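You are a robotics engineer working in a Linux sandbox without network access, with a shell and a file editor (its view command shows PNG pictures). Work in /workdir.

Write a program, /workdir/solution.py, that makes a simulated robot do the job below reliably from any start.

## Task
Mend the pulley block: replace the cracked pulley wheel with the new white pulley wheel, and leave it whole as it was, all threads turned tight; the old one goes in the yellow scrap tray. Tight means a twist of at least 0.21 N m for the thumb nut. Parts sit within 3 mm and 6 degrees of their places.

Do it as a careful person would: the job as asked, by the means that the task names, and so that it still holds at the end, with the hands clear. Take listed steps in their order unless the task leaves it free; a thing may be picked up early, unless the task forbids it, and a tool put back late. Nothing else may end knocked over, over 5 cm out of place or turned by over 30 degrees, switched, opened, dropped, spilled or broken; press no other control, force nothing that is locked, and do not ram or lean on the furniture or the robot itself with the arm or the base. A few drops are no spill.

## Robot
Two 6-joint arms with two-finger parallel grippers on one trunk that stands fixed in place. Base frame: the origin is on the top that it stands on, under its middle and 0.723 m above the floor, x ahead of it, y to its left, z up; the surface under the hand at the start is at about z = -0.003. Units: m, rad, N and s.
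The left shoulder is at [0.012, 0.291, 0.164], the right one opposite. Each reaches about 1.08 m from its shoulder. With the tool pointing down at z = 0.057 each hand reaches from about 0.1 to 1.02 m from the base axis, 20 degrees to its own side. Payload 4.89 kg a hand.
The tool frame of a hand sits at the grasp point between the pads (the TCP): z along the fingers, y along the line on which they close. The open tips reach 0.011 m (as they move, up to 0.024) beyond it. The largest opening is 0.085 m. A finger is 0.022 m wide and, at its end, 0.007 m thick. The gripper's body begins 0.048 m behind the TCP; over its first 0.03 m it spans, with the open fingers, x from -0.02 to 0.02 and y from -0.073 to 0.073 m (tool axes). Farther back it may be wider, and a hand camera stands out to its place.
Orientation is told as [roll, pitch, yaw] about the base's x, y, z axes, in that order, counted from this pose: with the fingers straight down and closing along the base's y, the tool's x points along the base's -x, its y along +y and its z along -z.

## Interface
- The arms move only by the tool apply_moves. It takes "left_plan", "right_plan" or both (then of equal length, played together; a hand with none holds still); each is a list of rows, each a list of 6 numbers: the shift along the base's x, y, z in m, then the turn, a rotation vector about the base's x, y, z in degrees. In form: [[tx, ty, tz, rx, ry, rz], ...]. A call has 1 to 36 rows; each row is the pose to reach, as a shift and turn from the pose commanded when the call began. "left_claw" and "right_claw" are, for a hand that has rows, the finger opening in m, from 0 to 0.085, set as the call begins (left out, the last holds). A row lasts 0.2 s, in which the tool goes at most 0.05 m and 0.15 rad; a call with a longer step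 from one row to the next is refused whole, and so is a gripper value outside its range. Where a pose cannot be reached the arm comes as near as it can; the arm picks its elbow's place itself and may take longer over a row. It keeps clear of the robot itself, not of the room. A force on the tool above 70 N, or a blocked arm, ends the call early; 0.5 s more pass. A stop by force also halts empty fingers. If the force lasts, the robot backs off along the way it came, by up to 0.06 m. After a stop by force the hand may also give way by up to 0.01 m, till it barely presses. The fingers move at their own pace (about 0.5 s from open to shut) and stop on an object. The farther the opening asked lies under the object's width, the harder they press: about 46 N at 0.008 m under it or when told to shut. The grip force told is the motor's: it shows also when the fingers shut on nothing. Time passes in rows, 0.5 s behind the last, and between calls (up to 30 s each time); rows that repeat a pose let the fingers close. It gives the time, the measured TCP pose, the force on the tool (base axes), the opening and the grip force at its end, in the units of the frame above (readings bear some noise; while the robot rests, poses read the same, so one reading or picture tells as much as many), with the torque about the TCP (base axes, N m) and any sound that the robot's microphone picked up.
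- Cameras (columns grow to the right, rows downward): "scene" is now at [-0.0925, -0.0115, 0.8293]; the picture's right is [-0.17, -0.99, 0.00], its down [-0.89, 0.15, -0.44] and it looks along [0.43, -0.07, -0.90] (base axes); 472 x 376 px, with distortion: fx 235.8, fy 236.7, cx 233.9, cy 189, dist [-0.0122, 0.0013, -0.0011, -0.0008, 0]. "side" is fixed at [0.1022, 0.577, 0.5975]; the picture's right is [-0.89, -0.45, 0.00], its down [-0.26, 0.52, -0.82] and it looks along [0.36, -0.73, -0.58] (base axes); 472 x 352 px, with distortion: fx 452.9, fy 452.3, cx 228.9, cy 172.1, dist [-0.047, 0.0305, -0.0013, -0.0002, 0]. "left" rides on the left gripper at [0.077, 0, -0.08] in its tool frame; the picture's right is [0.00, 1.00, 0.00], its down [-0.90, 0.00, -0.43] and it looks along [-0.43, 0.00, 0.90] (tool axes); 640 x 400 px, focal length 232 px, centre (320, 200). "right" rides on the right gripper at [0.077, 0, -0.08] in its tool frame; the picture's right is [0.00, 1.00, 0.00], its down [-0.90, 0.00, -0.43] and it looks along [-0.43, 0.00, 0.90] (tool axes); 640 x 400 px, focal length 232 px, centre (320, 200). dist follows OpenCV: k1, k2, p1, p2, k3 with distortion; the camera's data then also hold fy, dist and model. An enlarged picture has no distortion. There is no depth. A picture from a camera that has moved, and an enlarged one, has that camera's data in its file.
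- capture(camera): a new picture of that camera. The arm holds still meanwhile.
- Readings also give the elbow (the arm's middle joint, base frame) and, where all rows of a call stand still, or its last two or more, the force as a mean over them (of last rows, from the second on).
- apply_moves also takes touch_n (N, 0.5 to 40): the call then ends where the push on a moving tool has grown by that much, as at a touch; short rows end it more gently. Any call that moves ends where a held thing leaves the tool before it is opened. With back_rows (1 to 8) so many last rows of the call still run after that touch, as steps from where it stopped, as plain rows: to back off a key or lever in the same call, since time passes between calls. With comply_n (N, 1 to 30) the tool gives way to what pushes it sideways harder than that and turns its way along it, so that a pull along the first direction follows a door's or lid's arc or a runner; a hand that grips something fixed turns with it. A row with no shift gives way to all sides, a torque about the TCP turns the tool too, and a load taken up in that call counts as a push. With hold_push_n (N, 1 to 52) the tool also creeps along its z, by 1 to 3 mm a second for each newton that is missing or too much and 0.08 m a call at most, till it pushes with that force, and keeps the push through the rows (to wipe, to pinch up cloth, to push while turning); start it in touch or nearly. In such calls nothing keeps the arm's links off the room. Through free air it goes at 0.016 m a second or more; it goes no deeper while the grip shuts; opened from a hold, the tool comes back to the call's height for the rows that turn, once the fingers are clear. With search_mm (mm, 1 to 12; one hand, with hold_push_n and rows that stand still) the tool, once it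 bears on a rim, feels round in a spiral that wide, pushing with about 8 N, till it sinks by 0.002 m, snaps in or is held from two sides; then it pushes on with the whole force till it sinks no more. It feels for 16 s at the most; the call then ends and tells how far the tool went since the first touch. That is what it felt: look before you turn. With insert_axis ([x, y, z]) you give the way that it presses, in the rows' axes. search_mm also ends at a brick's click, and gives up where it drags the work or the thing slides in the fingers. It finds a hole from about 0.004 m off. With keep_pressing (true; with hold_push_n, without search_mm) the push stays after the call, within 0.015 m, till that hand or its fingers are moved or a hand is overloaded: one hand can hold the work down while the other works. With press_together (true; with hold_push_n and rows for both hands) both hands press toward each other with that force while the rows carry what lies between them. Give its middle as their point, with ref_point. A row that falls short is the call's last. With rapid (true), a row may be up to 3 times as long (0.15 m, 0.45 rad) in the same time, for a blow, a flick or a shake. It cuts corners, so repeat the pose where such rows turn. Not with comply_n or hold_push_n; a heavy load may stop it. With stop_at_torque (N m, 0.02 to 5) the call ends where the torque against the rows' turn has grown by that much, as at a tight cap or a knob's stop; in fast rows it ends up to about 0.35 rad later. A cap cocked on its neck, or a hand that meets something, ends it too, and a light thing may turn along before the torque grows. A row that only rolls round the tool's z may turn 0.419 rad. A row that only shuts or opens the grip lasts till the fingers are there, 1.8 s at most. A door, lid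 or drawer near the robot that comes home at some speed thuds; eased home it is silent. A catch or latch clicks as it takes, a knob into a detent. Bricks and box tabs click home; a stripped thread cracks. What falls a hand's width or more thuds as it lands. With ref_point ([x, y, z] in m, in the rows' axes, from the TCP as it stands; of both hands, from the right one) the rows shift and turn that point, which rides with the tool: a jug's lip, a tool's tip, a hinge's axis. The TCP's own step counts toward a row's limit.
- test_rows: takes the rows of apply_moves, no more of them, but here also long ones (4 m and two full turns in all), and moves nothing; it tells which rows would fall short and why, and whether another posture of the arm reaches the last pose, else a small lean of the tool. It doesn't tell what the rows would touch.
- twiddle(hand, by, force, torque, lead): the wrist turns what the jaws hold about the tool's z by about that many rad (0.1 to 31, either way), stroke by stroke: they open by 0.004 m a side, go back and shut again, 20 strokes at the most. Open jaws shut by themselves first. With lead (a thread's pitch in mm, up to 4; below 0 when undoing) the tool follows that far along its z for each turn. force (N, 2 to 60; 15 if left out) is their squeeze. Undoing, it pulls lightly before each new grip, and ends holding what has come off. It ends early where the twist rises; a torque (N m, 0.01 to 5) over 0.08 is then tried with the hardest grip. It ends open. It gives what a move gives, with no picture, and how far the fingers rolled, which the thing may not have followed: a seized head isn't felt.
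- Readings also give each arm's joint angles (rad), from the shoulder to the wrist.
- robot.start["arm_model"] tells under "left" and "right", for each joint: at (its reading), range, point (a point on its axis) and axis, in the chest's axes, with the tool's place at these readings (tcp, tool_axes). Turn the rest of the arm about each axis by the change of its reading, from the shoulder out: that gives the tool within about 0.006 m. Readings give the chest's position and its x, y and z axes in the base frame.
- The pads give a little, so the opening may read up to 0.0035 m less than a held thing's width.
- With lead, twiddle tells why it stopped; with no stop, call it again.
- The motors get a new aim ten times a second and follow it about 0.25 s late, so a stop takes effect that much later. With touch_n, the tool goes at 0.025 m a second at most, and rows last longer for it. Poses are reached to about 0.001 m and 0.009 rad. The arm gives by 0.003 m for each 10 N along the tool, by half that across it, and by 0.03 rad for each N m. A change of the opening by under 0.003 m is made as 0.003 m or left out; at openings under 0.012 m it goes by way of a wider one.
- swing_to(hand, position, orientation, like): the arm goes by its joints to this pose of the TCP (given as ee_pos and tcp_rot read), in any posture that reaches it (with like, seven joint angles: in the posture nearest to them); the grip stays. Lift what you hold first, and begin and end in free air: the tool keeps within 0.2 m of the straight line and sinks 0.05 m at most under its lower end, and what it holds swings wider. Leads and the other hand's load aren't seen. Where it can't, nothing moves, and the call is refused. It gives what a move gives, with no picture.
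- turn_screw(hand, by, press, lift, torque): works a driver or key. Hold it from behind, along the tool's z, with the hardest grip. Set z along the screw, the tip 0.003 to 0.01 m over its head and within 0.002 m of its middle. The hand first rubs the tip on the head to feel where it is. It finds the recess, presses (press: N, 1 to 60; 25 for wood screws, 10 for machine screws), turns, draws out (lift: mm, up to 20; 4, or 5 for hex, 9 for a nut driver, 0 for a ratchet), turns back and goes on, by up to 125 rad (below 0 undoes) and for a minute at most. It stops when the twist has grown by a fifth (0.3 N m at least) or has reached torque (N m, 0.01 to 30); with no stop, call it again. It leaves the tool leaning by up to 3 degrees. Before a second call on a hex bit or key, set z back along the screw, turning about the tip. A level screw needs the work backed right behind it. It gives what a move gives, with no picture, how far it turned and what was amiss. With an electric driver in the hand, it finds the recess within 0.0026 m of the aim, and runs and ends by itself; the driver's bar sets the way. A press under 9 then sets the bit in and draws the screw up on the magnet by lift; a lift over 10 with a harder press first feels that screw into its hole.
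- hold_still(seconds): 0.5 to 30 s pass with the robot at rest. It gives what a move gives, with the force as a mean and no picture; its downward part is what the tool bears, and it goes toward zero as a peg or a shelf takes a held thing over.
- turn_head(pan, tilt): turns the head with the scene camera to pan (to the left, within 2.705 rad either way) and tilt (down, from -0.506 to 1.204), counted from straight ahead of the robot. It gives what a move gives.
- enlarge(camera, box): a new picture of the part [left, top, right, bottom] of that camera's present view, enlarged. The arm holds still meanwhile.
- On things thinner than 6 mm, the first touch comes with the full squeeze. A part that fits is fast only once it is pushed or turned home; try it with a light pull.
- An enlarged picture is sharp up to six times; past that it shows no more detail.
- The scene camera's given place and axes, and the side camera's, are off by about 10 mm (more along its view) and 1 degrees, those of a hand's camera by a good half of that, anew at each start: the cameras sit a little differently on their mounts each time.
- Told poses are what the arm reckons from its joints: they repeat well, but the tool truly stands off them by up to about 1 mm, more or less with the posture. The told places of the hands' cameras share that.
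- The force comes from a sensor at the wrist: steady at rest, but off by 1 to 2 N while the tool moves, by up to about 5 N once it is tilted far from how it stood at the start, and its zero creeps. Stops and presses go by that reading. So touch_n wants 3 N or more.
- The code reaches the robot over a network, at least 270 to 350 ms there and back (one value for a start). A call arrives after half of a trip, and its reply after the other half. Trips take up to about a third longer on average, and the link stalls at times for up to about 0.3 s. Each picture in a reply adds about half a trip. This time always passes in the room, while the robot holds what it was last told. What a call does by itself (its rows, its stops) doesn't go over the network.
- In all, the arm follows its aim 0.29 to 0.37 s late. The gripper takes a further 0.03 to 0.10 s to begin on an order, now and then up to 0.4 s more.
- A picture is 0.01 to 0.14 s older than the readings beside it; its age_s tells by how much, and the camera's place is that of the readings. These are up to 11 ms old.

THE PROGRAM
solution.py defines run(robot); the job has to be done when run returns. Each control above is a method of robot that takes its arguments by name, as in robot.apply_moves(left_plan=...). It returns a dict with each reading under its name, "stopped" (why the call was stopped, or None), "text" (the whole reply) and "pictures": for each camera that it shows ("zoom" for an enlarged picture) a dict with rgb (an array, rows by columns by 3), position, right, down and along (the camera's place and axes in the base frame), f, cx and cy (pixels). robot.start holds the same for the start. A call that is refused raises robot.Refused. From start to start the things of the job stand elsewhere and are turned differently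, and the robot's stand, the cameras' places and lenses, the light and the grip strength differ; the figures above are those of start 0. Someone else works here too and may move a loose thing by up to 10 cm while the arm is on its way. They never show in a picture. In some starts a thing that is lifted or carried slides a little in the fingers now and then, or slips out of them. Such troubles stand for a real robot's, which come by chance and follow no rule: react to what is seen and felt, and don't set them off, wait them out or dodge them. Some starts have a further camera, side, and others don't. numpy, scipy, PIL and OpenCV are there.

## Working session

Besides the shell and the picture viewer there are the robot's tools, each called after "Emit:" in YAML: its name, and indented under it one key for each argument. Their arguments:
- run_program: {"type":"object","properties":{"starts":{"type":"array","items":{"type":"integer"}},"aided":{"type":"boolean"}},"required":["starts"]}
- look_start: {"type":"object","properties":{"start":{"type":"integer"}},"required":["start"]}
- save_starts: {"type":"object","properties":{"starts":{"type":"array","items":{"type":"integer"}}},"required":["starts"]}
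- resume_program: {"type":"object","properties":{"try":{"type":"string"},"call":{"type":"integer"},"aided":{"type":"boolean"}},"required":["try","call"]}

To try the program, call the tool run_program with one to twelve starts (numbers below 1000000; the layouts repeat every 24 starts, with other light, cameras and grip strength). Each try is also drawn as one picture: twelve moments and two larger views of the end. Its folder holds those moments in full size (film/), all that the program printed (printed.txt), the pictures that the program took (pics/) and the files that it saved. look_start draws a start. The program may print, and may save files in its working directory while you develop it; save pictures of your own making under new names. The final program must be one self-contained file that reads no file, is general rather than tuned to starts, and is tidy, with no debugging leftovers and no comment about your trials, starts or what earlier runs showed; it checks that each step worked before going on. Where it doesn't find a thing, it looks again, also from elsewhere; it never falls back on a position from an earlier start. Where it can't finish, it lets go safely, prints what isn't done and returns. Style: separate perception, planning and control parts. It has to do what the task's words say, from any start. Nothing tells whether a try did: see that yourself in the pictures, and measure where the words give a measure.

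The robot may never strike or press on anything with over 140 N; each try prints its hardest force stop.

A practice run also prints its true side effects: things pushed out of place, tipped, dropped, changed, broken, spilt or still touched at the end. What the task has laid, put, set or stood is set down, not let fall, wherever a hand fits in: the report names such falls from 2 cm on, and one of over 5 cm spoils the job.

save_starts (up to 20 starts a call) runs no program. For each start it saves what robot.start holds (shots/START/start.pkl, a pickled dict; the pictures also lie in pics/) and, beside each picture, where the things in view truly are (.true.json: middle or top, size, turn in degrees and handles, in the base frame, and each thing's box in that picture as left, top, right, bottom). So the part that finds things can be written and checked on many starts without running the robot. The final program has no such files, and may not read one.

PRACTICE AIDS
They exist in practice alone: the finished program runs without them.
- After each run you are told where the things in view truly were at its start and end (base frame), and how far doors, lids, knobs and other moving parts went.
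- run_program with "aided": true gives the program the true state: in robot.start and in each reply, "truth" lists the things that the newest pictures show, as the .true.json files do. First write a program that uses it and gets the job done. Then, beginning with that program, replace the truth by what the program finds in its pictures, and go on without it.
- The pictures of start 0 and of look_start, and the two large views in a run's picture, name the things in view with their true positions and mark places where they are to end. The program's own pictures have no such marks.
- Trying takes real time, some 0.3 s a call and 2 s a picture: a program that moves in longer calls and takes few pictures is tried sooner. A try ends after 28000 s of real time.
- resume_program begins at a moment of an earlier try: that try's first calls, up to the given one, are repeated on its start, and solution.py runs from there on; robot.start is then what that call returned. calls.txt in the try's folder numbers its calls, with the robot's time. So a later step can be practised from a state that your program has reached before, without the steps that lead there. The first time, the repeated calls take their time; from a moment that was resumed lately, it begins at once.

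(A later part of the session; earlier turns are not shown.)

```bash
cd /workdir && cat src/a_head.py src/d_plan.py
```

```text
"""Mend the pulley block: take it apart, swap the cracked wheel, and build it up again.

One hand does the work and finds everything with its own camera, which it first
calibrates on the block.  The file has four parts: perception, planning, control
and the job that ties them together.

Frames: a part has its origin in the middle of its underside, z up and x along its
length; the block's y points to the leaflet.  A hand has its origin at the TCP, z
pointing up the fingers, y along the closing line, and its camera on the -x side.
Units are m, rad and N.
"""
from collections import namedtuple

import cv2
import numpy as np
from scipy.spatial.transform import Rotation

# ======================================================================================
# Geometry of the parts and of the hand
# ======================================================================================

PLATE_SIZE = (0.180, 0.070, 0.005)
PLATE_HOLE, PLATE_HOLE_AT = 0.003, (0.078, 0.023)
COVER_SIZE = (0.160, 0.032, 0.010)
COVER_STUD_HOLE, COVER_AXLE_HOLE = 0.0045, 0.0055
NUT_RADIUS, NUT_BORE, NUT_HEIGHT = 0.0137, 0.0043, 0.017
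COLLAR_RADIUS, COLLAR_HEIGHT = 0.008, 0.005
WHEEL_RADIUS, WHEEL_BUSH, WHEEL_BORE = 0.025, 0.008, 0.0052
WHEEL_HEIGHT, WHEEL_CHAMFER = 0.020, 0.0008
TRAY_SIZE, TRAY_FLOOR = (0.108, 0.118, 0.025), 0.004
STUD_AT, STUD_TOP, AXLE_TOP = 0.062, 0.071, 0.056
LOWER_SEAT, UPPER_SEAT, COVER_SEAT, NUT_SEAT = 0.005, 0.025, 0.047, 0.057
THREAD_PITCH, THREAD_LENGTH = 0.00125, 0.0078
BOARD_SIZE, BOARD_AT = (0.40, 0.34, 0.009), 0.07

UP = np.array([0.0, 0.0, 1.0])
OPEN = 0.085


def tip_reach(opening):
    """How far the fingertips stand beyond the TCP at this opening."""
    return float(np.interp(opening, [0.0, 0.028, 0.04, 0.05, 0.06, 0.07, 0.085],
                           [0.0242, 0.0239, 0.0229, 0.0213, 0.0191, 0.0166, 0.0112]))


def wrapped(angle, period=2 * np.pi):
    return (angle + period / 2) % period - period / 2


def turn_matrix(rotation_vector):
    return cv2.Rodrigues(np.asarray(rotation_vector, float))[0]


class Pose:
    """A rigid placement: position p and rotation matrix R."""

    def __init__(self, p=(0, 0, 0), R=None):
        self.p = np.array(p, float)
        self.R = np.eye(3) if R is None else R

    @staticmethod
    def level(p, yaw=0.0):
        return Pose(p, turn_matrix(yaw * UP))

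    def __matmul__(self, other):
        return Pose(self.p + self.R @ other.p, self.R @ other.R)

    def __call__(self, points):
        return np.asarray(points, float) @ self.R.T + self.p

    def inverse(self):
        return Pose(-self.R.T @ self.p, self.R.T)

    def nudged(self, step):
        """Shifted by step[:3] and turned about its own origin by step[3:], in outer axes."""
        return Pose(self.p + step[:3], turn_matrix(step[3:]) @ self.R)

    def raised(self, by):
        return Pose(self.p + by * UP, self.R)

    def at_height(self, z):
        return self.raised(z - self.p[2])

    def turned(self, by):
        return Pose(self.p, turn_matrix(by * UP) @ self.R)

    def upright(self):
        return Pose.level(self.p, self.yaw)

    @property
    def yaw(self):
        return float(np.arctan2(self.R[1, 0] - self.R[0, 1], self.R[0, 0] + self.R[1, 1]))

    @property
    def tilt(self):
        return float(np.arccos(np.clip(self.R[2, 2], -1, 1)))


def apart(a, b):
    """Distance between two poses as seen from above."""
    return float(np.linalg.norm((a.p - b.p)[:2]))


def turn_between(a, b):
    """The rotation vector that takes the axes of pose a to those of pose b."""
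    return Rotation.from_matrix(b.R @ a.R.T).as_rotvec()


def angle_between(a, b):
    return float(np.linalg.norm(turn_between(a, b)))


# ======================================================================================
# Planning
# ======================================================================================

HOVER = 0.12         # height of the TCP over the board at which a carried part clears everything
SLIGHT_LEAN = 0.45   # how far the hand can lean over the board to any side,
FULL_LEAN = 0.9      # and away from its camera


class Part:
    """A thing of the job: its seat on the block, if any, and where it was last seen resting."""

    def __init__(self, name, kind, seat=None):
        self.name, self.kind = name, kind
        self.seat = None if seat is None else Pose(seat)
        self.pose = None
        self.failed_grips = []


def grip_width(kind, in_hand):
    """The size of a held part along the closing line."""
    return kind.size[2] if abs(in_hand.R[1, 2]) > 0.7 else kind.size[1]


def approach_opening(kind):
    return kind.size[1] + 0.012


def grip_height(kind):
    """Height of the TCP over a part's underside: the fingertips end just short of it."""
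    return tip_reach(kind.size[1]) + (COLLAR_HEIGHT - 0.001 if kind is NUT else 0.0015)


def is_true_grip(kind, in_hand):
    """Whether a part sits in the fingers well enough to be fitted."""
    along, lean = (0.002, LEVEL) if kind is NUT else (0.012, 2 * LEVEL)
    return (abs(in_hand.p[0]) < along and in_hand.tilt < lean
            and -0.0055 < in_hand.p[2] + grip_height(kind) < 0.003)


def pin_top(kind):
    """Height over the board at which a part leaves the studs or the axle."""
    return AXLE_TOP if kind.edges is wheel_edges else STUD_TOP


def pins(block, level):
    """Convex bodies that enclose the studs and the axle from this height up."""
    low = level - block.p[2]
    return [block(np.vstack([ring(0.005, z, 12, (x, 0)) for z in (low, top)]))
            for x, top in ((-STUD_AT, STUD_TOP), (0, AXLE_TOP), (STUD_AT, STUD_TOP)) if top > low]


def solid(size, is_round=False):
    return Kind(size, is_round, None, None, 0)


def fixtures(block):
    """The plate in its corner stops, the leaflet behind the board, the studs and the axle."""
    leaflet = Pose((0, BOARD_AT + BOARD_SIZE[1] / 2, 0), turn_matrix((-0.25, 0, 0)))
    return [(solid((0.2, 0.09, 0.006)), block),
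            (solid((0.42, 0.2, 0.28)), block @ leaflet @ Pose((0, 0.1, 0)))] + [
        (solid((width, width, top), True), block @ Pose((x, 0, 0))) for x, width, top in (
            (-STUD_AT, 0.016, STUD_TOP), (0, 0.01, AXLE_TOP), (STUD_AT, 0.016, STUD_TOP))]


def part_points(kind):
    """Points on a part's corners and all over its underside."""
    inside = level_grid(kind.size[0] / 2, kind.size[1] / 2, cell=0.012)
    return np.vstack([corners(kind), inside[outline_distance(kind, inside) < 0]])


def hand_points(opening):
    """Points on the outside of the fingers, the gripper's body, its camera and the wrist."""
    tip, half = -tip_reach(opening), opening / 2
    across = np.linspace(-0.011, 0.011, 5)
    finger = np.vstack([box_corners(across, (half, half + 0.004, half + 0.008), (tip, tip + 0.02)),
                        box_corners((-0.009, 0.009), (half + 0.014,), (tip + 0.012,)),
                        box_corners((-0.015, 0.015), (half + 0.026,), (tip + 0.036,)),
                        box_corners((-0.02, 0.02), (0.073,), (0.048,)),
                        box_corners((-0.105, -0.08, -0.05), (0, 0.03), (0.06, 0.1))])
    return np.vstack([finger, finger * (1, -1, 1), ring(0.05, 0.12, 12), ring(0.06, 0.28, 12)])


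def clearance(points, obstacles):
    """The least distance from rows of points to the obstacles; the tray counts by its walls."""
    least = np.inf
    for kind, pose in obstacles:
        local = pose.inverse()(points)
        across = outline_distance(kind, local)
        across = np.abs(across) - 0.004 if kind is TRAY else across
        least = np.minimum(least, np.maximum(across, local[..., 2] - kind.size[2]).min(axis=-1))
    return least


def can_rest(kind, pose, obstacles, block):
    """Whether a part at this pose would bear on the table, the board or a known thing."""
    points = pose(part_points(kind))
    height = points[:, 2].min() - block.p[2]
    return -0.016 < height < (0.08 if clearance(points, obstacles) < 0.008 else 0.01)


def by_room(hands, opening, obstacles, block):
    """Those hand poses that touch nothing: roomy ones first, then those along the block."""
    points = hand_points(opening)
    rooms = [clearance(hand(points), obstacles) for hand in hands]
    merits = [min(room, 0.01) - 0.001 * angle_between(block, hand)
              for room, hand in zip(rooms, hands)]
    return [hands[index] for index in np.argsort(merits)[::-1] if rooms[index] > -0.001]


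def square_grips(kind, pose, block):
    """Groups of hand poses square to a part: round its middle, then higher up or further out."""
    turns = np.arange(0, 2 * np.pi, np.pi / 12 if kind.is_round else np.pi)
    if kind.is_round:
        turns += block.yaw - pose.yaw
    return [[pose @ Pose.level((along, 0, grip_height(kind) + higher), turn) for turn in turns]
            for along in ((0,) if kind.is_round else (0, 0.025, -0.025, 0.05, -0.05))
            for higher in (0, 0.0045)]


def righting_grips(kind, pose):
    """Groups of hand poses for an overturned part; the first can right it furthest."""
    def grip(pitch, yaw):
        hand = Pose(pose(kind.size[2] / 2 * UP), turn_matrix((0, pitch, 0))).turned(yaw)
        hand = hand @ Pose((tip_reach(kind.size[1]) - 0.006) * UP)
        lowest = hand(hand_points(kind.size[1]))[:, 2].min()
        return hand.raised(max(ground_under(kind, pose).p[2] + 0.0015 - lowest, 0))

    def lean_left(hands):
        in_hand = hands[0].inverse() @ pose
        return max(parking_stance(kind, in_hand).tilt, STEEP / 2) + abs(in_hand.R[1, 2])

    if not kind.is_round:
        return [[grip(0, pose.yaw), grip(0, pose.yaw + np.pi)]]
    yaws = np.arctan2(pose.R[1, 2], pose.R[0, 2]) + np.arange(12) * np.pi / 6
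    sides = [yaws] if pose.tilt > np.pi - STEEP else yaws[::3, None]
    return sorted(([grip(pitch, yaw) for yaw in side]
                   for pitch in (0, -SLIGHT_LEAN, SLIGHT_LEAN) for side in sides), key=lean_left)


def grip_poses(part, obstacles, block):
    """Hand poses from which the part can be gripped: best first, those that failed last."""
    def failures(hand):
        return sum(apart(hand, failed) < 0.01 and abs(hand.R[:, 1] @ failed.R[:, 1]) > 0.9
                   for failed in part.failed_grips)

    groups = (square_grips(part.kind, part.pose, block) if part.pose.tilt < STEEP
              else righting_grips(part.kind, part.pose))
    opening = approach_opening(part.kind)
    return sorted((hand for hands in groups for hand in by_room(hands, opening, obstacles, block)),
                  key=failures)


def tray_poses(tray, kind, in_hand, obstacles, block):
    """Hand poses that stand the held part in the middle of the tray, best first."""
    hands = [tray.pose.raised(TRAY_FLOOR).turned(turn) @ in_hand.inverse()
             for turn in np.arange(4) * np.pi / 2]
    return by_room(hands, approach_opening(kind), obstacles, block)


def parking_stance(kind, in_hand):
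    """The held part stood on the ground, as nearly upright as the hand can lean."""
    axis = np.cross(in_hand.R[:, 2], UP) + (0, 1e-6, 0)
    axis /= np.linalg.norm(axis)
    lean = min(in_hand.tilt, FULL_LEAN if axis[1] > 0.7 else SLIGHT_LEAN)
    return stance(kind, turn_matrix(lean * axis) @ in_hand.R)


def parking_poses(kind, in_hand, obstacles, block):
    """Hand poses that stand the held part on a free spot of the board, best first."""
    hand = parking_stance(kind, in_hand) @ in_hand.inverse()
    footprint = part_points(kind)
    points = np.vstack([footprint, hand(hand_points(approach_opening(kind)))])
    solids = [(solid(shape.size, shape.is_round), pose) for shape, pose in obstacles]
    board = block @ Pose((0, BOARD_AT, 0))
    spots = level_grid(BOARD_SIZE[0] / 2, BOARD_SIZE[1] / 2, cell=0.012).reshape(-1, 1, 3)
    options = []
    for turn in (0, np.pi / 2, -np.pi / 2):
        placed = Pose().turned(turn)
        reach = np.abs(spots + placed(footprint)).max(axis=1)[:, :2]
        room = np.minimum(clearance(board(spots + placed(points)), solids),
                          np.min(np.array(BOARD_SIZE[:2]) / 2 - reach, axis=1))
        merit = np.minimum(room, 0.025) - 0.05 * np.linalg.norm(spots[:, 0], axis=1)
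        options += [(merit[index] - 0.003 * abs(turn), Pose.level(spots[index, 0], turn))
                    for index in np.argsort(merit)[-15:] if room[index] > 0.005]
    options.sort(key=lambda option: -option[0])
    return [board @ spot @ hand for _, spot in options]


def calibration_poses(block):
    """Hand poses that show the block from all round and from two heights."""
    return [block @ Pose.level((x, y, z), turn) for x, y, z, turn in (
        (0, 0, 0.19, 0), (0, 0, 0.14, -np.pi / 2), (0, -0.04, 0.14, 0), (0, 0.04, 0.14, 0),
        (0, 0, 0.14, np.pi), (0, 0, 0.14, np.pi / 2))]


def survey_poses(block):
    """Hand poses that between them show the whole board and the table around it."""
    return [block @ Pose.level((x, y, z), turn) for x, y, z, turn in (
        (0, 0.03, 0.25, np.pi / 2), (0.1, 0.05, 0.25, 0), (-0.1, 0.05, 0.25, np.pi),
        (0.05, -0.04, 0.22, np.pi / 2), (-0.08, 0.05, 0.22, 0), (0, 0.12, 0.22, np.pi / 2),
        (0, 0.03, 0.22, -np.pi / 2), (-0.22, 0.02, 0.25, np.pi / 2), (0.18, 0.08, 0.25, 0))]


def overhead_poses(pose, block):
    """Hand poses that look straight down on a place."""
    hands = [Pose(pose.p, block.R).at_height(block.p[2] + HOVER).turned(turn)
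             for turn in np.arange(4) * np.pi / 2]
    return by_room(hands, OPEN, fixtures(block), block)


def search_areas(block):
    """Levels on which a loose part may lie, with their sizes: board, block and table."""
    board = block @ Pose((0, BOARD_AT, 0))
    return [(board, BOARD_SIZE), (block.raised(NUT_SEAT), (0.26, 0.14)),
            (board.raised(-BOARD_SIZE[2]), (0.8, 0.64))]


def sweep_poses():
    """Hand poses that show the top in front of the robot while the block is not yet found."""
    return [Pose.level((x, y, 0.34), 0) for x in (0.35, 0.45) for y in (0, 0.2, -0.15)]
```

```bash
cd /workdir && cat src/f_job.py
```

```text
# ======================================================================================
# The job
# ======================================================================================

class Bench:
    """What the robot knows of the work place, and the looking that keeps it up to date."""

    def __init__(self, robot):
        self.robot = robot
        self.arm, self.idle_arm = Arm(robot, "left"), IdleArm(robot, "right")
        self.camera = HandCamera(robot, self.arm)
        self.block = None
        self.parts = []
        self.held, self.in_hand = None, None

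    def add(self, name, kind, seat=None):
        part = Part(name, kind, seat)
        if part.seat:
            part.pose = self.block @ part.seat
        self.parts.append(part)
        return part

    def others(self, part):
        return [(other.kind, other.pose) for other in self.parts
                if other.pose and other not in (part, self.held)]

    def obstacles(self, part):
        return fixtures(self.block) + self.others(part)

    # ---- getting about

    def hover(self, hand):
        return hand.at_height(max(hand.p[2] + 0.04, self.block.p[2] + HOVER))

    def travel(self, target):
        """Go to a pose over the work, with the fingers wide open if they are empty."""
        try:
            self.arm.move(target, claw=None if self.held else OPEN)
        finally:
            if self.held:
                self.check_grip()

    def go_over(self, hands):
        """Hover over the first of these hand poses that is in reach, and return that one."""
        for retry in (False, True):
            if retry and hands:
                self.make_room()
            for hand in hands:
                hover = self.hover(hand)
                if self.arm.reaches(hover, hover.p[2] - hand.p[2]):
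                    self.travel(hover)
                    return hand
        raise Setback("the hand has no room at a place it has to reach")

    def make_room(self):
        """Send the idle arm to its other place, with the working hand out of its way."""
        self.travel(self.block @ Pose((-STUD_AT, 0.04, HOVER)))
        self.idle_arm.change_place()

    # ---- finding the block and calibrating on it

    def set_up(self):
        for arm, side in ((self.idle_arm, 1), (self.arm, -1)):
            aside = Pose(np.array(IdleArm.WAY_UP[0]) * (1, side, 1))
            arm.move(arm.pose.at_height(aside.p[2]))
            arm.move(aside, claw=OPEN)
        for rough in self._rough_sightings():
            if rough and self._calibrate(rough):
                self._feel_height()
                return
        raise GiveUp("the pulley block was not found")

    def _rough_sightings(self):
        for view in head_views(self.robot):
            yield find_block(view, Pose((0.4, 0, 0)), (0.35, 0.45))
        for pose in sweep_poses():
            if self.arm.reaches(pose):
                self.travel(pose)
                yield find_block(self.camera.wide(), pose.at_height(0), (0.3, 0.3))

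    def _calibrate(self, block):
        """Look at the block from all round and calibrate on it.  Tells whether that worked."""
        self.camera.correction, self.camera.balance = Pose(), 1.0
        overhead = block.at_height(self.arm.pose.p[2])
        if not self.arm.reaches(overhead):
            return False
        self.travel(overhead)
        board = (block @ Pose((0, BOARD_AT, 0)))(level_grid(0.17, 0.14, cell=0.01))
        self.camera.balance = white_balance(self.camera.wide().seen_colours(board), "wood")
        views, sightings = [], []
        for pose in calibration_poses(block):
            self.travel(pose)
            view = self.camera.wide()
            seen = find_block(view, block, (0.15, 0.1))
            if seen:
                views.append(view)
                sightings.append(seen)
            elif not views:
                break
        if len(views) >= 5:
            self.camera.correction, block, disagreement = calibrate(views, sightings)
            if disagreement < 0.001:
                self.block = block
                return True
        self.travel(overhead)
        return False

    def _feel_height(self):
        """Touch the cover until two touches agree, and correct all heights by that."""
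        opening, offsets = 0.012, []
        for side in (1, -1, 1, -1):
            spot = self.block @ Pose((side * 0.027, 0, NUT_SEAT + tip_reach(opening)))
            spot = spot.raised(offsets[-1] if offsets else 0.0)
            if not offsets:
                self.arm.move(self.hover(spot), claw=opening)
            self.arm.move(spot.raised(0.006 if offsets else 0.018), 0.05)
            if not self.arm.feel(spot.raised(-0.02), 0.006, 3.0):
                raise GiveUp("the cover is not where the camera shows it")
            offsets.append(self.arm.pose.p[2] - tip_reach(opening) - NUT_SEAT - self.block.p[2])
            self.arm.shift(0.006, 0.05)
            if len(offsets) > 1 and abs(offsets[-1] - offsets[-2]) < 0.0015:
                self.block = self.block.raised(np.mean(offsets[-2:]))
                self.camera.raise_by(np.mean(offsets[-2:]))
                self.arm.move(self.hover(self.arm.pose.upright()))
                return
        raise GiveUp("the height of the block could not be felt")

    # ---- looking for things

    def look_at(self, points, level, part=None):
        """A close-up of these points, without the known things that stand above this level."""
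        view = self.camera.close_up(points)
        bodies = [pose(corners(kind, 0.001)) for kind, pose in self.others(part)
                  if pose.p[2] > level - 0.003] + pins(self.block, level)
        if self.held:
            bodies.append((view.hand @ self.in_hand)(corners(self.held.kind, 0.002)))
        for body in bodies:
            view.hide(body)
        return view

    def look_for(self, part, guess):
        """A close-up of a place where a part may rest, without its twin or what stands before."""
        view = self.look_at(guess(corners(part.kind, 0.015)),
                            guess(corners(part.kind))[:, 2].max(), part)
        foot = ground_under(part.kind, guess).raised(0.005).p
        for kind, pose in self.others(part):
            if kind is part.kind or stands_before(kind, pose, foot, view.pose.p):
                view.hide(pose(corners(kind, 0.001)))
        return view

    def sighting(self, part, guess):
        """The best fit of a part near a place where it may rest."""
        found = find_resting(self.look_for(part, guess), part.kind, guess)
        if found.pose and not can_rest(part.kind, found.pose, self.obstacles(part), self.block):
            return found._replace(score=0.0)
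        return found

    def inspect(self, part):
        """Look for a part where it is thought to rest.  Tells whether it is there."""
        found = self.sighting(part, part.pose)
        if found.score > SOUND:
            part.pose = found.pose
        return found.score > SOUND

    def is_still_there(self, part):
        """A last look before the fingers close; a part that lies flat is measured anew."""
        before = part.pose
        if before.tilt > STEEP:
            return has_colours(self.look_for(part, before), part.kind, before)
        return self.inspect(part) and apart(part.pose, before) < 0.004 and part.pose.tilt < STEEP

    def search(self, part):
        """Look for a part all over the board and around it."""
        best = Fit(None, SOUND, 0.0)
        for found in self._survey(part):
            best = found if found.score > best.score else best
            if best.score > CLEAR:
                break
        if not best.pose:
            raise GiveUp(f"the {part.name} was not found")
        part.pose = best.pose

    def _survey(self, part):
        for ground, size in search_areas(self.block):
            for pose in filter(self.arm.reaches, survey_poses(self.block)):
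                self.travel(pose)
                view = self.camera.wide()
                view.hide_all_but(ground(rectangle(size)))
                for guess in all_candidates(view, part.kind, ground, 0.55 * np.array(size[:2])):
                    found = self.sighting(part, guess)
                    if found.share > 0.55:
                        yield found

    def approach(self, part, plan):
        """Hover over a part, wherever it is by now.  Returns the hand pose chosen from plan()."""
        for _ in range(4):
            expected = part.pose
            chosen = self.go_over(plan() or overhead_poses(expected, self.block))
            if not self.inspect(part):
                self.search(part)
            elif abs(part.pose.tilt - expected.tilt) < STEEP:
                for hand in plan():
                    if apart(hand, chosen) < 0.008 and angle_between(hand, chosen) < 0.1:
                        return hand
        raise Setback(f"the hand found no way to the {part.name}")

    def locate_block(self):
        """Find the plate anew, as it has some play in its stops."""
        for aside in (0.05, -0.04, 0.08):
            self.travel(self.block @ Pose((0, aside, HOVER)))
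            view = self.look_at(self.block(rectangle(PLATE_SIZE) * 1.1),
                                self.block.p[2] + PLATE_SIZE[2])
            for widths in (FINE_SEARCH, ROUGH_SEARCH):
                found = fit(view, plate_edges, self.block, SLIDE + TURN, widths)
                if found.score > SOUND:
                    self.block = found.pose
                    return
        raise Setback("the pulley block is not in its stops")

    def still_holds(self):
        return bool(self.held) and abs(
            self.arm.opening - grip_width(self.held.kind, self.in_hand)) < 0.005

    def check_grip(self):
        """Make sure that the part is still between the fingers."""
        if not self.still_holds():
            lost, self.held = self.held, None
            raise Setback(f"the {lost.name} is not in the fingers")

    def measure_grip(self):
        """See how the held part sits in the fingers by now."""
        self.check_grip()
        kind = self.held.kind
        pose = self.arm.pose @ self.in_hand
        view = self.camera.close_up(pose(corners(kind, 0.008)))
        for pin in pins(self.block, pose.p[2] + kind.size[2]):
            view.hide(pin)
        self.in_hand = find_held(view, kind, self.in_hand)

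    def check_true_grip(self):
        """Make sure that the held part sits well enough to be fitted."""
        self.measure_grip()
        if not is_true_grip(self.held.kind, self.in_hand):
            raise Setback(f"the {self.held.name} sits askew in the fingers")

    def check_seated(self, part):
        """Make sure that a part is on its studs or its axle, and no higher than its seat."""
        seat = part.pose = self.block @ part.seat
        if not (self.inspect(part) and apart(part.pose, seat) < 0.007
                and part.pose.p[2] < seat.p[2] + 0.004 and part.pose.tilt < 2 * LEVEL):
            raise Setback(f"the {part.name} is not on its seat")
        part.pose = seat


class Repair:
    """The handling of single parts, and the order in which the block is mended."""

    ATTEMPTS = 16

    def __init__(self, robot):
        self.bench = Bench(robot)
        self.arm = self.bench.arm
        self.tray, self.empty_load = None, 0.0
        self.to_do = ["find the parts", "take the block apart", "scrap the cracked wheel",
                      "fit the wheels", "fit the cover", "tighten the thumb nuts",
                      "check the scrap tray"]

    def run(self):
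        bench = self.bench
        bench.set_up()
        nuts = [bench.add(f"{side} thumb nut", NUT, (x, 0, NUT_SEAT))
                for side, x in (("left", -STUD_AT), ("right", STUD_AT))]
        cover = bench.add("cover", COVER, COVER_SEAT * UP)
        new, self.tray = bench.add("new wheel", WHITE_WHEEL), bench.add("scrap tray", TRAY)
        bench.search(self.tray)
        bench.search(new)
        self.to_do.pop(0)

        for part in nuts + [cover]:
            self.transfer(part, self.park)
        cracked, sound = self.uncover_cracked_wheel()
        self.to_do.pop(0)

        self.transfer(cracked, self.scrap)
        self.to_do.pop(0)

        new.seat = cracked.seat
        for parts in ([new] + sound, [cover], nuts):
            for part in parts:
                self.transfer(part, self.mount)
            self.to_do.pop(0)

        for part in (self.tray, cracked):
            bench.search(part)
        if not self.is_scrapped(cracked):
            self.transfer(cracked, self.scrap)
        self.to_do.pop(0)

    def uncover_cracked_wheel(self):
        """Park a sound wheel that lies on the cracked one.  Returns that and what was parked."""
        bench, parked = self.bench, []
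        for seat in (UPPER_SEAT, LOWER_SEAT):
            wheel = bench.add("wheel", BLUE_WHEEL, seat * UP)
            if self.identify(wheel) is BROWN_WHEEL:
                wheel.name = "cracked wheel"
                return wheel, parked
            self.transfer(wheel, self.park)
            parked.append(wheel)
        raise GiveUp("no cracked wheel was found")

    def identify(self, wheel):
        """Find out which kind the topmost wheel on the axle is."""
        for turn in (0, np.pi / 2, -np.pi / 2):
            self.bench.travel(self.bench.block.raised(HOVER).turned(turn))
            for kind in (BLUE_WHEEL, BROWN_WHEEL):
                wheel.kind = kind
                if self.bench.inspect(wheel):
                    return kind
        raise GiveUp("a wheel on the axle was not recognised")

    def transfer(self, part, put):
        """Take a part and put it somewhere, starting afresh after each setback."""
        for attempt in range(1, self.ATTEMPTS + 1):
            try:
                if self.bench.held and put != self.park:
                    self.park(part)
                if not self.bench.held:
                    self.take(part)
                put(part)
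                return
            except Setback as setback:
                if attempt == self.ATTEMPTS:
                    raise
                print(f"Trying again: {setback}.")
                self.back_off()

    # ---- taking

    def take(self, part):
        bench, arm, kind = self.bench, self.arm, part.kind
        hand = bench.approach(part, lambda: grip_poses(part, bench.obstacles(part), bench.block))
        in_hand = hand.inverse() @ part.pose
        arm.move(hand.at_height(arm.pose.p[2]), claw=approach_opening(kind))
        if arm.feel(hand) and arm.pose.p[2] > hand.p[2] + 0.004:
            part.failed_grips.append(hand)
            raise Setback(f"the fingers met something on their way to the {part.name}")
        expected = part.pose
        if not bench.is_still_there(part):
            part.failed_grips.append(hand)
            raise Setback(f"the {part.name} has moved")
        arm.move(Pose(hand.p + part.pose.p - expected.p, hand.R).at_height(arm.pose.p[2]), 0.02)

        self.empty_load = arm.load
        on_stud = min(apart(part.pose, seat) for seat in nut_seats(bench.block)) < 0.004
        if kind is NUT and on_stud and part.pose.tilt < 3 * LEVEL:
            self.thread().undo()
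        arm.grip(max(grip_width(kind, in_hand) - 0.012, 0.0))
        bench.held = part
        bench.in_hand = in_hand @ Pose().turned(-in_hand.yaw) if kind.is_round else in_hand
        bench.check_grip()
        self.lift()
        if not bench.still_holds():
            raise Setback(f"the {part.name} did not come up")
        if bench.idle_arm.is_raised:
            bench.make_room()

    def lift(self):
        """Draw the held part up, slowly while it may be on a pin; if it is caught, put it back."""
        bench, arm = self.bench, self.arm
        height = 0.01
        if apart(arm.pose, bench.block) < STUD_AT + 0.005:
            underside = (arm.pose @ bench.in_hand).p[2] - bench.block.p[2]
            height = max(pin_top(bench.held.kind) - underside, 0) + 0.003
        arm.shift(height, 0.02)
        if arm.load - self.empty_load > 4.0:
            arm.shift(-height, 0.01, touch_n=10.0)
            self.let_go()
        else:
            self.rise()

    def thread(self):
        return Thread(self.arm, self.bench.block.p[2] + NUT_SEAT + grip_height(NUT))

    # ---- putting down

    def park(self, part):
        """Stand the held part on a bare spot of the board."""
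        bench, taken = self.bench, []
        bench.measure_grip()
        for _ in range(4):
            hand = bench.go_over(parking_poses(part.kind, bench.in_hand,
                                               bench.obstacles(part) + taken, bench.block))
            spot = hand @ bench.in_hand
            around = level_grid(part.kind.size[0] / 2 + 0.005, part.kind.size[1] / 2 + 0.015)
            around = ground_under(part.kind, spot)(around.reshape(-1, 3))
            view = bench.look_at(around, bench.block.p[2] + 0.01)
            if is_bare(view, around):
                break
            taken.append((part.kind, spot))
        self.set_down(part, spot)

    def scrap(self, part):
        """Stand the held part in the scrap tray."""
        bench = self.bench
        bench.check_true_grip()
        hand = bench.approach(self.tray, lambda: tray_poses(
            self.tray, part.kind, bench.in_hand, bench.obstacles(part), bench.block))
        self.set_down(part, hand @ bench.in_hand)
        if not self.is_scrapped(part):
            raise Setback(f"the {part.name} is not in the tray")

    def is_scrapped(self, part):
        inside = -outline_distance(TRAY, self.tray.pose.inverse()(part.pose.p))
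        return inside > WHEEL_RADIUS - 0.003

    def set_down(self, part, spot):
        """Lower the held part onto this spot until it bears, let go, and see that it stays."""
        bench, arm = self.bench, self.arm
        bench.measure_grip()
        hand = spot @ bench.in_hand.inverse()
        doubt = 0.005 if spot.tilt < STEEP else 0.015
        touched = arm.feel(hand.raised(0.01)) or arm.feel(hand.raised(-doubt - 0.001), 0.008)
        bench.measure_grip()
        if not touched or (arm.pose @ bench.in_hand).p[2] > spot.p[2] + doubt:
            raise Setback(f"the {part.name} found no footing")
        self.let_go()
        if not bench.inspect(part):
            bench.search(part)
        if part.pose.tilt > LEVEL:
            raise Setback(f"the {part.name} does not lie flat")

    def mount(self, part):
        """Put the held part on its studs or its axle, and screw it tight if it is a nut."""
        bench, arm = self.bench, self.arm
        bench.check_true_grip()
        bench.locate_block()
        seat = bench.block @ part.seat
        rest = seat.raised(THREAD_LENGTH if part.kind is NUT else 0.0)
        entry = seat.at_height(bench.block.p[2] + pin_top(part.kind))
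        bench.travel((seat @ bench.in_hand.inverse()).at_height(bench.block.p[2] + HOVER))
        for gap in (0.012, 0.003):
            bench.check_true_grip()
            if arm.feel(entry.raised(gap) @ bench.in_hand.inverse(), 0.0125):
                break
        if not self.slide_home(rest):
            arm.feel_for_hole()
            if not self.slide_home(rest):
                raise Setback(f"the {part.name} did not go on")
        if part.kind is NUT:
            bench.held, part.pose = None, rest
            self.thread().run_down()
            part.pose = seat
            print(f"The {part.name} is tightened to {self.thread().tighten():.2f} N m.")
        self.let_go()
        bench.check_seated(part)

    def slide_home(self, rest):
        """Lower the held part until it bears.  Tells whether it has got down to rest."""
        bench, arm = self.bench, self.arm
        drop = (arm.pose @ bench.in_hand).p[2] - rest.p[2]
        touched = arm.feel(arm.pose.raised(-drop - 0.006), 0.0125, 5.0)
        bench.measure_grip()
        return touched and (arm.pose @ bench.in_hand).p[2] < rest.p[2] + 0.003

    # ---- getting clear

    def let_go(self):
        """Open the fingers a little, rise, and open them fully for a clear view."""
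        bench, arm = self.bench, self.arm
        if bench.held:
            bench.held.pose = ground_under(bench.held.kind, arm.pose @ bench.in_hand)
            bench.held = None
        arm.grip(min(arm.opening + 0.012, OPEN))
        self.rise()
        arm.grip(OPEN)

    def rise(self):
        self.arm.shift(max(self.bench.block.p[2] + HOVER - self.arm.pose.p[2], 0.0), 0.08)

    def back_off(self):
        """Get up into free air, with the part if the fingers still have it."""
        bench, arm = self.bench, self.arm
        arm.shift(0.0, 0.1)
        if bench.still_holds():
            self.lift()
        else:
            bench.held = None
            self.let_go()

    def withdraw(self):
        """Put down what the hand still holds, and take the hand well clear."""
        bench, arm = self.bench, self.arm
        if bench.block:
            self.back_off()
            try:
                if bench.held:
                    self.park(bench.held)
            except (Setback, GiveUp):
                if bench.still_holds():
                    arm.feel(arm.pose.at_height(bench.block.p[2]))
                self.let_go()
            arm.shift(0.12, 0.2)


def run(robot):
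    repair = Repair(robot)
    try:
        repair.run()
        print("The pulley block is mended.")
    except (Setback, GiveUp, robot.Refused) as reason:
        print(f"Stopped, because {reason}. Not done: {', '.join(repair.to_do)}.")
    finally:
        try:
            repair.withdraw()
        except (Setback, robot.Refused) as reason:
            print(f"The hand could not be taken clear, because {reason}.")
```

```bash
cd /workdir && cat src/c_find.py src/e_control.py
```

```text
# ======================================================================================
# Perception: finding things by colour and shape
# ======================================================================================

# Hues as log ratios of red to green and of green to blue.
HUES = {"grey": (0.0, 0.0), "wood": (0.18, 0.29), "brown": (0.30, 0.52), "yellow": (0.2, 0.8),
        "red": (0.8, 0.11), "blue": (-0.42, -0.48), "green": (-0.6, 0.3), "pink": (0.5, -0.3),
        "orange": (0.7, 0.65)}
BRASSY = 0.62   # the ratio of green to blue that parts brass from red plastic

# shade tells whether a grey thing is lighter (1) or darker (-1) than a grey table top.
Kind = namedtuple("Kind", "size is_round edges hue shade")
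NUT = Kind((0.028, 0.028, NUT_HEIGHT), True, nut_edges, "red", 0)
WHITE_WHEEL = Kind((0.05, 0.05, WHEEL_HEIGHT), True, wheel_edges, "grey", 1)
BLUE_WHEEL = WHITE_WHEEL._replace(hue="blue", shade=0)
BROWN_WHEEL = WHITE_WHEEL._replace(hue="brown", shade=0)
COVER = Kind(COVER_SIZE, False, cover_edges, "grey", -1)
TRAY = Kind(TRAY_SIZE, False, tray_edges, "yellow", 0)
CELL = 0.0025
SOUND = 0.55    # the score from which a fit is believed,
CLEAR = 0.8     # from which other heights and leans need not be tried,
EXACT = 0.9     # and from which nothing else need be tried
MARGIN = 0.15   # by so much an unexpected pose has to score better than the expected one
LEVEL = 0.07    # a lean below this is taken for none
STEEP = 0.6     # a part that leans more than this is overturned


def chroma(colours):
    logs = np.log(colours + 6.0)
    return logs[..., :2] - logs[..., 1:]


def has_hue(colours, hue):
    gaps = chroma(colours)[..., None, :] - np.array(list(HUES.values()), np.float32)
    return np.argmin(np.sum(gaps ** 2, axis=-1), axis=-1) == list(HUES).index(hue)


def white_balance(colours, hue):
    """The gains of red, green and blue that give most of these colours that hue."""
    cast = np.median(chroma(colours.reshape(-1, 3)), axis=0) - HUES[hue]
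    return np.exp([-cast[0], 0.0, cast[1]])


def corners(kind, margin=0.0):
    """The corners of a part's convex hull, grown by a margin."""
    size, low, high = np.array(kind.size) + 2 * margin, -margin, kind.size[2] + margin
    if kind is NUT:
        return np.vstack([ring(COLLAR_RADIUS + margin, low, 16),
                          ring(size[0] / 2, low + COLLAR_HEIGHT, 16), ring(size[0] / 2, high, 16)])
    return np.vstack([ring(size[0] / 2, z, 16) if kind.is_round else rectangle(size, z)
                      for z in (low, high)])


def ground_under(kind, pose):
    """The level frame under a part's middle, at the height of its lowest point."""
    points = pose(corners(kind))
    return Pose.level(points.mean(axis=0), pose.yaw).at_height(points[:, 2].min())


def stance(kind, rotation):
    """The pose in which a part, turned like this, stands on the ground at the origin."""
    return Pose(-ground_under(kind, Pose(R=rotation)).p, rotation)


def overturned_stances(kind):
    """A part on its edge; a nut also upside down, or propped on its knob and collar."""
    def all_round(lean, count):
        leaning = stance(kind, turn_matrix((lean, 0, 0)))
        return [Pose().turned(2 * np.pi * step / count) @ leaning for step in range(count)]

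    stances = all_round(np.pi / 2, 12 if kind.is_round else 1)
    if kind is NUT:
        propped = np.arctan2(COLLAR_HEIGHT, NUT_RADIUS - COLLAR_RADIUS)
        stances = all_round(np.pi, 1) + stances + all_round(propped, 12)
    return stances


def outline_distance(kind, points):
    """How far points lie outside a part's outline as seen from above; below 0 inside."""
    if kind.is_round:
        return np.linalg.norm(points[..., :2], axis=-1) - kind.size[0] / 2
    beyond = np.abs(points[..., :2]) - np.array(kind.size[:2]) / 2
    return np.linalg.norm(np.maximum(beyond, 0), axis=-1) + np.minimum(beyond.max(axis=-1), 0)


def stands_before(kind, pose, point, eye):
    """Whether a thing stands beside a point, reaching above it, on the side toward the eye."""
    here, nearer = pose.inverse()([point, point + 0.01 * (eye - point)])
    return (pose(corners(kind))[:, 2].max() > point[2]
            and 0 < outline_distance(kind, nearer) < outline_distance(kind, here))


def level_grid(half_x, half_y, z=0.0, cell=CELL):
    x, y = np.meshgrid(*[np.arange(-int(half / cell), int(half / cell) + 1) * cell
                         for half in (half_x, half_y)])
    return np.dstack([x, y, np.full_like(x, z)])


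def has_colours(view, kind, pose):
    """Whether a part shows its hue just inside its outline, and a nut brass at its collar only."""
    if kind is NUT:
        for z in facing_ends(pose.inverse()(view.pose.p), NUT_HEIGHT):
            end = view.seen_colours(pose(ring((NUT_BORE + COLLAR_RADIUS) / 2, z)))
            if len(end) and (np.median(chroma(end)[:, 1]) > BRASSY) != (z == 0):
                return False
    points = level_grid(kind.size[0] / 2, kind.size[1] / 2, kind.size[2] / 2)
    depth = -outline_distance(kind, points)
    rim = view.seen_colours(pose(points[(depth > 0.0015) & (depth < 0.16 * kind.size[1])]))
    return len(rim) > 0 and has_hue(rim, kind.hue).mean() > (0.3 if kind is NUT else 0.42)


def is_bare(view, points):
    """Whether the view shows nothing but wood, lit or in shadow, at these points."""
    colours = view.seen_colours(points)
    return len(colours) == 0 or np.mean(has_hue(colours, "wood") | has_hue(colours, "brown")) > 0.95


def candidates(view, kind, ground, half_size, most=4):
    """Likely poses of a part that lies flat on the ground around its origin, best first."""
    points = level_grid(*half_size, kind.size[2])
    colours, seen = view.colours(ground(points)), view.sees(ground(points))
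    layers = np.dstack([has_hue(colours, kind.hue), np.log(colours.mean(axis=-1) + 6.0), seen])
    layers = (layers * seen[..., None]).astype(np.float32)

    def means(stencil):
        sums = cv2.filter2D(layers, -1, stencil / stencil.sum(), borderType=cv2.BORDER_CONSTANT)
        share = np.maximum(sums[..., 2], 0.01)
        return sums[..., 0] / share, sums[..., 1] / share, share

    radius = np.hypot(*kind.size[:2]) / 2 + 0.015
    yaws = [0.0] if kind.is_round else np.radians(np.arange(-90, 90, 6))
    scores = []
    for yaw in yaws:
        distance = outline_distance(kind, Pose.level((0, 0, 0), -yaw)(level_grid(radius, radius)))
        alike, light, share = means(distance < -0.001)
        alike_around, light_around, share_around = means((distance > 0.001) & (distance < 0.011))
        standing_out = np.maximum(1 - alike_around, kind.shade * (light - light_around))
        standing_out = np.minimum(standing_out, 1)
        if kind.edges is wheel_edges:
            standing_out = (standing_out + 1 - means(distance < WHEEL_BUSH - WHEEL_RADIUS)[0]) / 2
        scores.append(alike ** 2 * standing_out * np.minimum(share, share_around) ** 0.5)
    best, turns, found = np.max(scores, axis=0), np.argmax(scores, axis=0), []
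    while len(found) < most and best.max() > 0.08:
        at = np.unravel_index(best.argmax(), best.shape)
        found.append(ground @ Pose.level(points[at] * (1, 1, 0), yaws[turns[at]]))
        best[np.linalg.norm(points - points[at], axis=-1) < 0.7 * kind.size[0]] = 0
    return found


def all_candidates(view, kind, ground, half_size):
    """Likely places of a part that lies flat, and then of one that stands on its edge."""
    length, width, height = kind.size
    on_edge = kind._replace(size=(length, height, 0.7 * width), is_round=False, edges=None)
    return (candidates(view, kind, ground, half_size)
            + candidates(view, on_edge, ground, half_size, most=2))


def best_fit(view, kind, starts, freedoms, frame=None):
    """The best of the fits from these starts that show the right colours."""
    best = Fit(None, 0.0, 0.0)
    for start in starts:
        turning = () if kind.is_round and np.sin(start.tilt) < np.sin(STEEP) else TURN
        found = fit(view, kind.edges, start, freedoms + turning, ROUGH_SEARCH, frame)
        if found.score > best.score and found.share > 0.3 and has_colours(view, kind, found.pose):
            best = found
        if best.score > EXACT:
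            break
    return best


def find_resting(view, kind, guess):
    """The best fit of a part that rests near the guess: flat, overturned, or on something."""
    def better(expected, other):
        return other if other.score > max(expected.score, SOUND) + MARGIN else expected

    ground = ground_under(kind, guess)
    spots = candidates(view, kind, ground, np.full(2, kind.size[0] / 2 + 0.03), most=2)
    starts = [guess] + spots
    best = best_fit(view, kind, starts, SLIDE)
    if best.score < CLEAR:
        overturned = best_fit(view, kind, [spot @ standing for standing in overturned_stances(kind)
                                           for spot in [ground] + spots], SLIDE)
        best = better(best, overturned)
        starts += [overturned.pose] if overturned.pose else []
    if best.score < CLEAR:
        raised = [Pose(view.on_level(view.project(start.p), start.p[2] + rise), start.R)
                  for rise in (0, 0.01, -0.01, 0.025, 0.055) for start in starts]
        best = better(best, best_fit(view, kind, raised, SLIDE + RISE + ROLL + PITCH))
    if best.pose and best.pose.tilt < LEVEL:
        return best._replace(pose=best.pose.upright())
    return best


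def find_held(view, kind, in_hand):
    """Where a part sits in the hand's frame, given where it sat before."""
    best = rate(view, kind.edges, view.hand @ in_hand)
    for pitches, turning in (((0,), ()), ((0, 0.15, -0.15, 0.4, -0.4), PITCH)):
        starts = [view.hand @ in_hand.nudged((x, 0, z, 0, pitch, 0))
                  for pitch in pitches for x in (0, 0.007, -0.007) for z in (0, -0.007)]
        found = best_fit(view, kind, starts, SLIDE + RISE + turning, view.hand)
        if found.score > np.clip(best.score + MARGIN, SOUND, EXACT):
            best = found
        if best.score > EXACT:
            break
    return view.hand.inverse() @ best.pose


def find_block(view, ground, half_size):
    """The whole block, told by two red nuts with the grey cover between them, or None."""
    nuts = candidates(view, NUT, ground.raised(NUT_SEAT), half_size, most=8)
    for count, second in enumerate(nuts):
        for first in nuts[:count]:
            left, right = sorted((first.p, second.p), key=lambda p: -p[1])
            block = Pose.level((left + right) / 2 - NUT_SEAT * UP,
                               np.arctan2(right[1] - left[1], right[0] - left[0]))
            if (abs(apart(first, second) - 2 * STUD_AT) < 0.018
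                    and has_colours(view, COVER, block.raised(COVER_SEAT))):
                return block
    return None


def finger_bodies(opening):
    """Convex bodies, in the hand's frame, that enclose the two fingers."""
    tip, half = -tip_reach(opening), opening / 2
    pad = box_corners((-0.012, 0.012), (half, half + 0.009), (tip - 0.001, tip + 0.04))
    links = np.vstack([box_corners((-0.009, 0.009), (half + 0.007, half + 0.015), (tip + 0.004,)),
                       box_corners((-0.015, 0.015), (half + 0.003, half + 0.028), (tip + 0.036,)),
                       box_corners((-0.02, 0.02), (half / 2 + 0.002, half + 0.036), (0.05, 0.07))])
    return [body * (1, side, 1) for body in (pad, links) for side in (-1, 1)]


class HandCamera:
    """Takes calibrated views with a hand's camera, the fingers masked out."""

    def __init__(self, robot, arm):
        self.robot, self.arm = robot, arm
        self.correction, self.balance = Pose(), 1.0
        self.finder = View(robot.capture(camera=arm.side)["pictures"][arm.side])
        self.mount = arm.pose.inverse() @ self.finder.told

    def wide(self):
        return self._view(self.robot.capture(camera=self.arm.side)["pictures"][self.arm.side])

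    def close_up(self, points):
        """A view enlarged as far as it still takes in these points."""
        self.finder.pose = self.arm.pose @ self.mount @ self.correction
        whole = np.array(self.finder.rgb.shape[1::-1], float)
        pixels = np.clip(self.finder.project(points), 0, whole)
        low, high = pixels.min(axis=0), pixels.max(axis=0)
        size = whole * max(np.max((high - low) / whole), 1 / 6)
        corner = np.clip((low + high - size) / 2, 0, whole - size)
        box = [int(round(value)) for value in np.r_[corner, corner + size]]
        return self._view(self.robot.enlarge(camera=self.arm.side, box=box)["pictures"]["zoom"])

    def raise_by(self, height):
        """Correct the camera's place along the fingers."""
        self.correction = self.correction.nudged(np.r_[height * self.mount.R[2], 0, 0, 0])

    def _view(self, picture):
        view = View(picture, self.correction, self.balance)
        view.hand = view.told @ self.mount.inverse()
        for body in finger_bodies(self.arm.opening):
            view.hide(view.hand(body))
        return view


def head_views(robot):
    """Views from the head of the top in front of the robot: its middle, then all round."""
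    for pan, tilt in ((0, 1.1), (0.4, 1.1), (-0.4, 1.1), (0, 0.9)):
        robot.turn_head(pan=pan, tilt=tilt)
        height, width = robot.start["pictures"]["scene"]["rgb"].shape[:2]
        box = [int(share * length) for share in (0.29, 0.71) for length in (width, height)]
        picture = robot.enlarge(camera="scene", box=box)["pictures"]["zoom"]
        yield View(picture, balance=white_balance(picture["rgb"].astype(np.float32), "grey"))


# ======================================================================================
# Control
# ======================================================================================

class Setback(Exception):
    """A step did not work, but may be tried again."""


class GiveUp(Exception):
    """The job cannot be finished."""


class Arm:
    """Checked moves of one arm."""

    ROW_TIME, MOST_ROWS = 0.2, 34
    TURN_STEP, ROLL_STEP = 0.14, 0.41
    STROKE = 1.5 * np.pi

    def __init__(self, robot, side):
        self.robot, self.side, self.reading = robot, side, robot.start
        self.shoulder = np.array([0.012, 0.291 if side == "left" else -0.291])

    def _read(self, name):
        return np.array(self.reading[f"{self.side}_{name}"], float)

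    @property
    def pose(self):
        return Pose(self._read("ee_pos"),
                    Rotation.from_euler("xyz", self._read("tcp_rot")).as_matrix())

    @property
    def opening(self):
        return float(self._read("grip_width"))

    @property
    def load(self):
        """The downward force on the tool."""
        return -self._read("force")[2]

    @property
    def twist(self):
        """The torque with which the work resists a clockwise turn."""
        return self._read("moment")[2]

    def _bearing(self, pose):
        return np.arctan2(*(pose.p[:2] - self.shoulder)[::-1])

    def wrist(self, pose):
        """How far the wrist is rolled from the middle of its range at this pose."""
        return wrapped(pose.yaw - self._bearing(pose))

    def _way_to(self, target):
        """The shift and turn to a pose, the way round that the wrist can go."""
        start = self.pose
        turn = turn_between(start, target)
        roll = self._bearing(target) + self.wrist(target) - self._bearing(start) - self.wrist(start)
        if abs(roll - turn[2]) > np.pi:
            turn *= 1 - 2 * np.pi / np.linalg.norm(turn)
        return np.r_[target.p - start.p, turn]

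    @staticmethod
    def _rows(way, count):
        return [(np.r_[way[:3], np.degrees(way[3:])] * (row + 1) / count).tolist()
                for row in range(count)]

    def _play(self, way, speed=0.2, turn_step=TURN_STEP, rest=0, claw=None, **options):
        """Go this way in even rows.  Tells whether something stopped the arm."""
        total = 1 + int(max(np.linalg.norm(way[:3]) / (speed * self.ROW_TIME),
                            np.linalg.norm(way[3:]) / turn_step))
        if claw is not None:
            options[f"{self.side}_claw"] = float(claw)
        for done in range(0, total, self.MOST_ROWS):
            count = min(self.MOST_ROWS, total - done)
            rows = self._rows(way * count / total, count)
            options[f"{self.side}_plan"] = rows + rows[-1:] * rest
            self.reading = self.robot.apply_moves(**options)
            if self.reading["stopped"]:
                return True
        return False

    def _check_at(self, target):
        if (np.linalg.norm(target.p - self.pose.p) > 0.005
                or angle_between(self.pose, target) > 0.05):
            raise Setback(f"the {self.side} hand did not get to its place")

    def reaches(self, target, down=0.0):
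        """Whether the arm can go to a pose, and from there straight down."""
        way = self._way_to(target)
        rows = self._rows(way, 12) + self._rows(way - np.r_[down * UP, 0, 0, 0], 1)
        return "fall short" not in self.robot.test_rows(**{f"{self.side}_plan": rows})["text"]

    def move(self, target, speed=0.2, claw=None):
        """Go to a pose through free air."""
        self._play(self._way_to(target), speed, rest=2, claw=claw)
        self._check_at(target)

    def feel(self, target, speed=0.025, force=4.0):
        """Go toward a pose until something is touched.  Tells whether it was."""
        if self._play(self._way_to(target), speed, rest=1, touch_n=force):
            return True
        self._check_at(target)
        return False

    def shift(self, height, speed, **options):
        """Go straight up or down from the pose that was last commanded."""
        self._play(np.r_[height * UP, 0, 0, 0], speed, rest=2, **options)

    def grip(self, opening):
        self._play(np.zeros(6), claw=opening)

    def roll(self, angle, rise=0.0, step=ROLL_STEP, **options):
        """Roll the hand about its fingers.  Tells whether something stopped it."""
        axis = self.pose.R[:, 2]
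        return self._play(np.r_[rise * axis, angle * axis], turn_step=step, **options)

    def wind(self, end):
        """Roll the wrist to the anticlockwise (1) or clockwise (-1) end of its stroke."""
        self.roll(self.stroke_left(end))

    def stroke_left(self, end):
        return end * self.STROKE / 2 - self.wrist(self.pose)

    def feel_for_hole(self):
        """Bear lightly on a rim and circle until the held part sinks in."""
        self._play(np.zeros(6), rest=2, hold_push_n=8, search_mm=4, insert_axis=[0, 0, -1])


class IdleArm(Arm):
    """The arm that only has to keep out of the way: out at the side, or raised high."""

    WAY_UP = ((0.47, -0.42, 0.36), (0.36, -0.28, 0.40), (0.36, -0.28, 0.60), (0.30, -0.15, 0.65))
    is_raised = False

    def change_place(self):
        self.is_raised = not self.is_raised
        for place in self.WAY_UP[1:] if self.is_raised else self.WAY_UP[-2::-1]:
            self.move(Pose(place))


class Thread:
    """Turns the thumb nut between the fingers on its stud, stroke by stroke."""

    LEAD = THREAD_PITCH / (2 * np.pi)
    LOOSE_GRIP, LIGHT_GRIP = 0.036, 0.021
    SNUG, TIGHT = 0.12, 0.30

    def __init__(self, arm, seated_height):
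        self.arm, self.seated_height = arm, seated_height

    def _fresh_grip(self, end, opening):
        """Let go, wind the wrist to that end, and grip.  Returns the empty hand's reading."""
        self.arm.grip(self.LOOSE_GRIP)
        self.arm.wind(end)
        empty = self.arm.load, self.arm.twist
        self.arm.grip(opening)
        return empty

    def undo(self):
        """Unscrew the nut until a light pull lifts it."""
        arm = self.arm
        to_go = self.seated_height + THREAD_LENGTH - arm.pose.p[2]
        opening = 0.0
        while to_go > -3 * THREAD_PITCH:
            empty_load, _ = self._fresh_grip(-1, opening)
            opening = self.LIGHT_GRIP
            if arm.roll(arm.STROKE, arm.STROKE * self.LEAD):
                raise Setback("a thumb nut did not turn freely")
            to_go -= arm.STROKE * self.LEAD
            if to_go < 0:
                arm.shift(0.003, 0.006)
                if arm.load - empty_load < 2.5:
                    return
                arm.shift(-0.003, 0.01)
        raise Setback("a thumb nut did not come off")

    def run_down(self):
        """Screw the nut on until it is snug, after a turn back that lets the thread catch."""
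        arm = self.arm
        arm.wind(1)
        for stroke in range(int((THREAD_LENGTH + 4 * THREAD_PITCH) / (arm.STROKE * self.LEAD))):
            if stroke:
                self._fresh_grip(1, self.LIGHT_GRIP)
            above = max(arm.pose.p[2] - self.seated_height, 0.0)
            step = arm.ROLL_STEP if above > 2 * THREAD_PITCH else arm.ROLL_STEP / 2
            if arm.roll(-arm.STROKE, -min(arm.STROKE * self.LEAD, above), step,
                        stop_at_torque=self.SNUG):
                return
        raise Setback("a thumb nut did not take the thread")

    def tighten(self):
        """Turn on in small steps until the wrist has twice measured the full twist."""
        arm = self.arm
        _, zero = self._fresh_grip(1, 0.0)
        twists = [0.0]
        while arm.stroke_left(-1) < 0:
            arm.roll(-np.clip(0.6 * (self.TIGHT - max(twists)), 0.06, 0.2), step=0.07, rest=2)
            twists.append(arm.twist - zero)
            if sorted(twists)[-2] > self.TIGHT:
                return sorted(twists)[-2]
        raise Setback("a thumb nut did not get tight")
```

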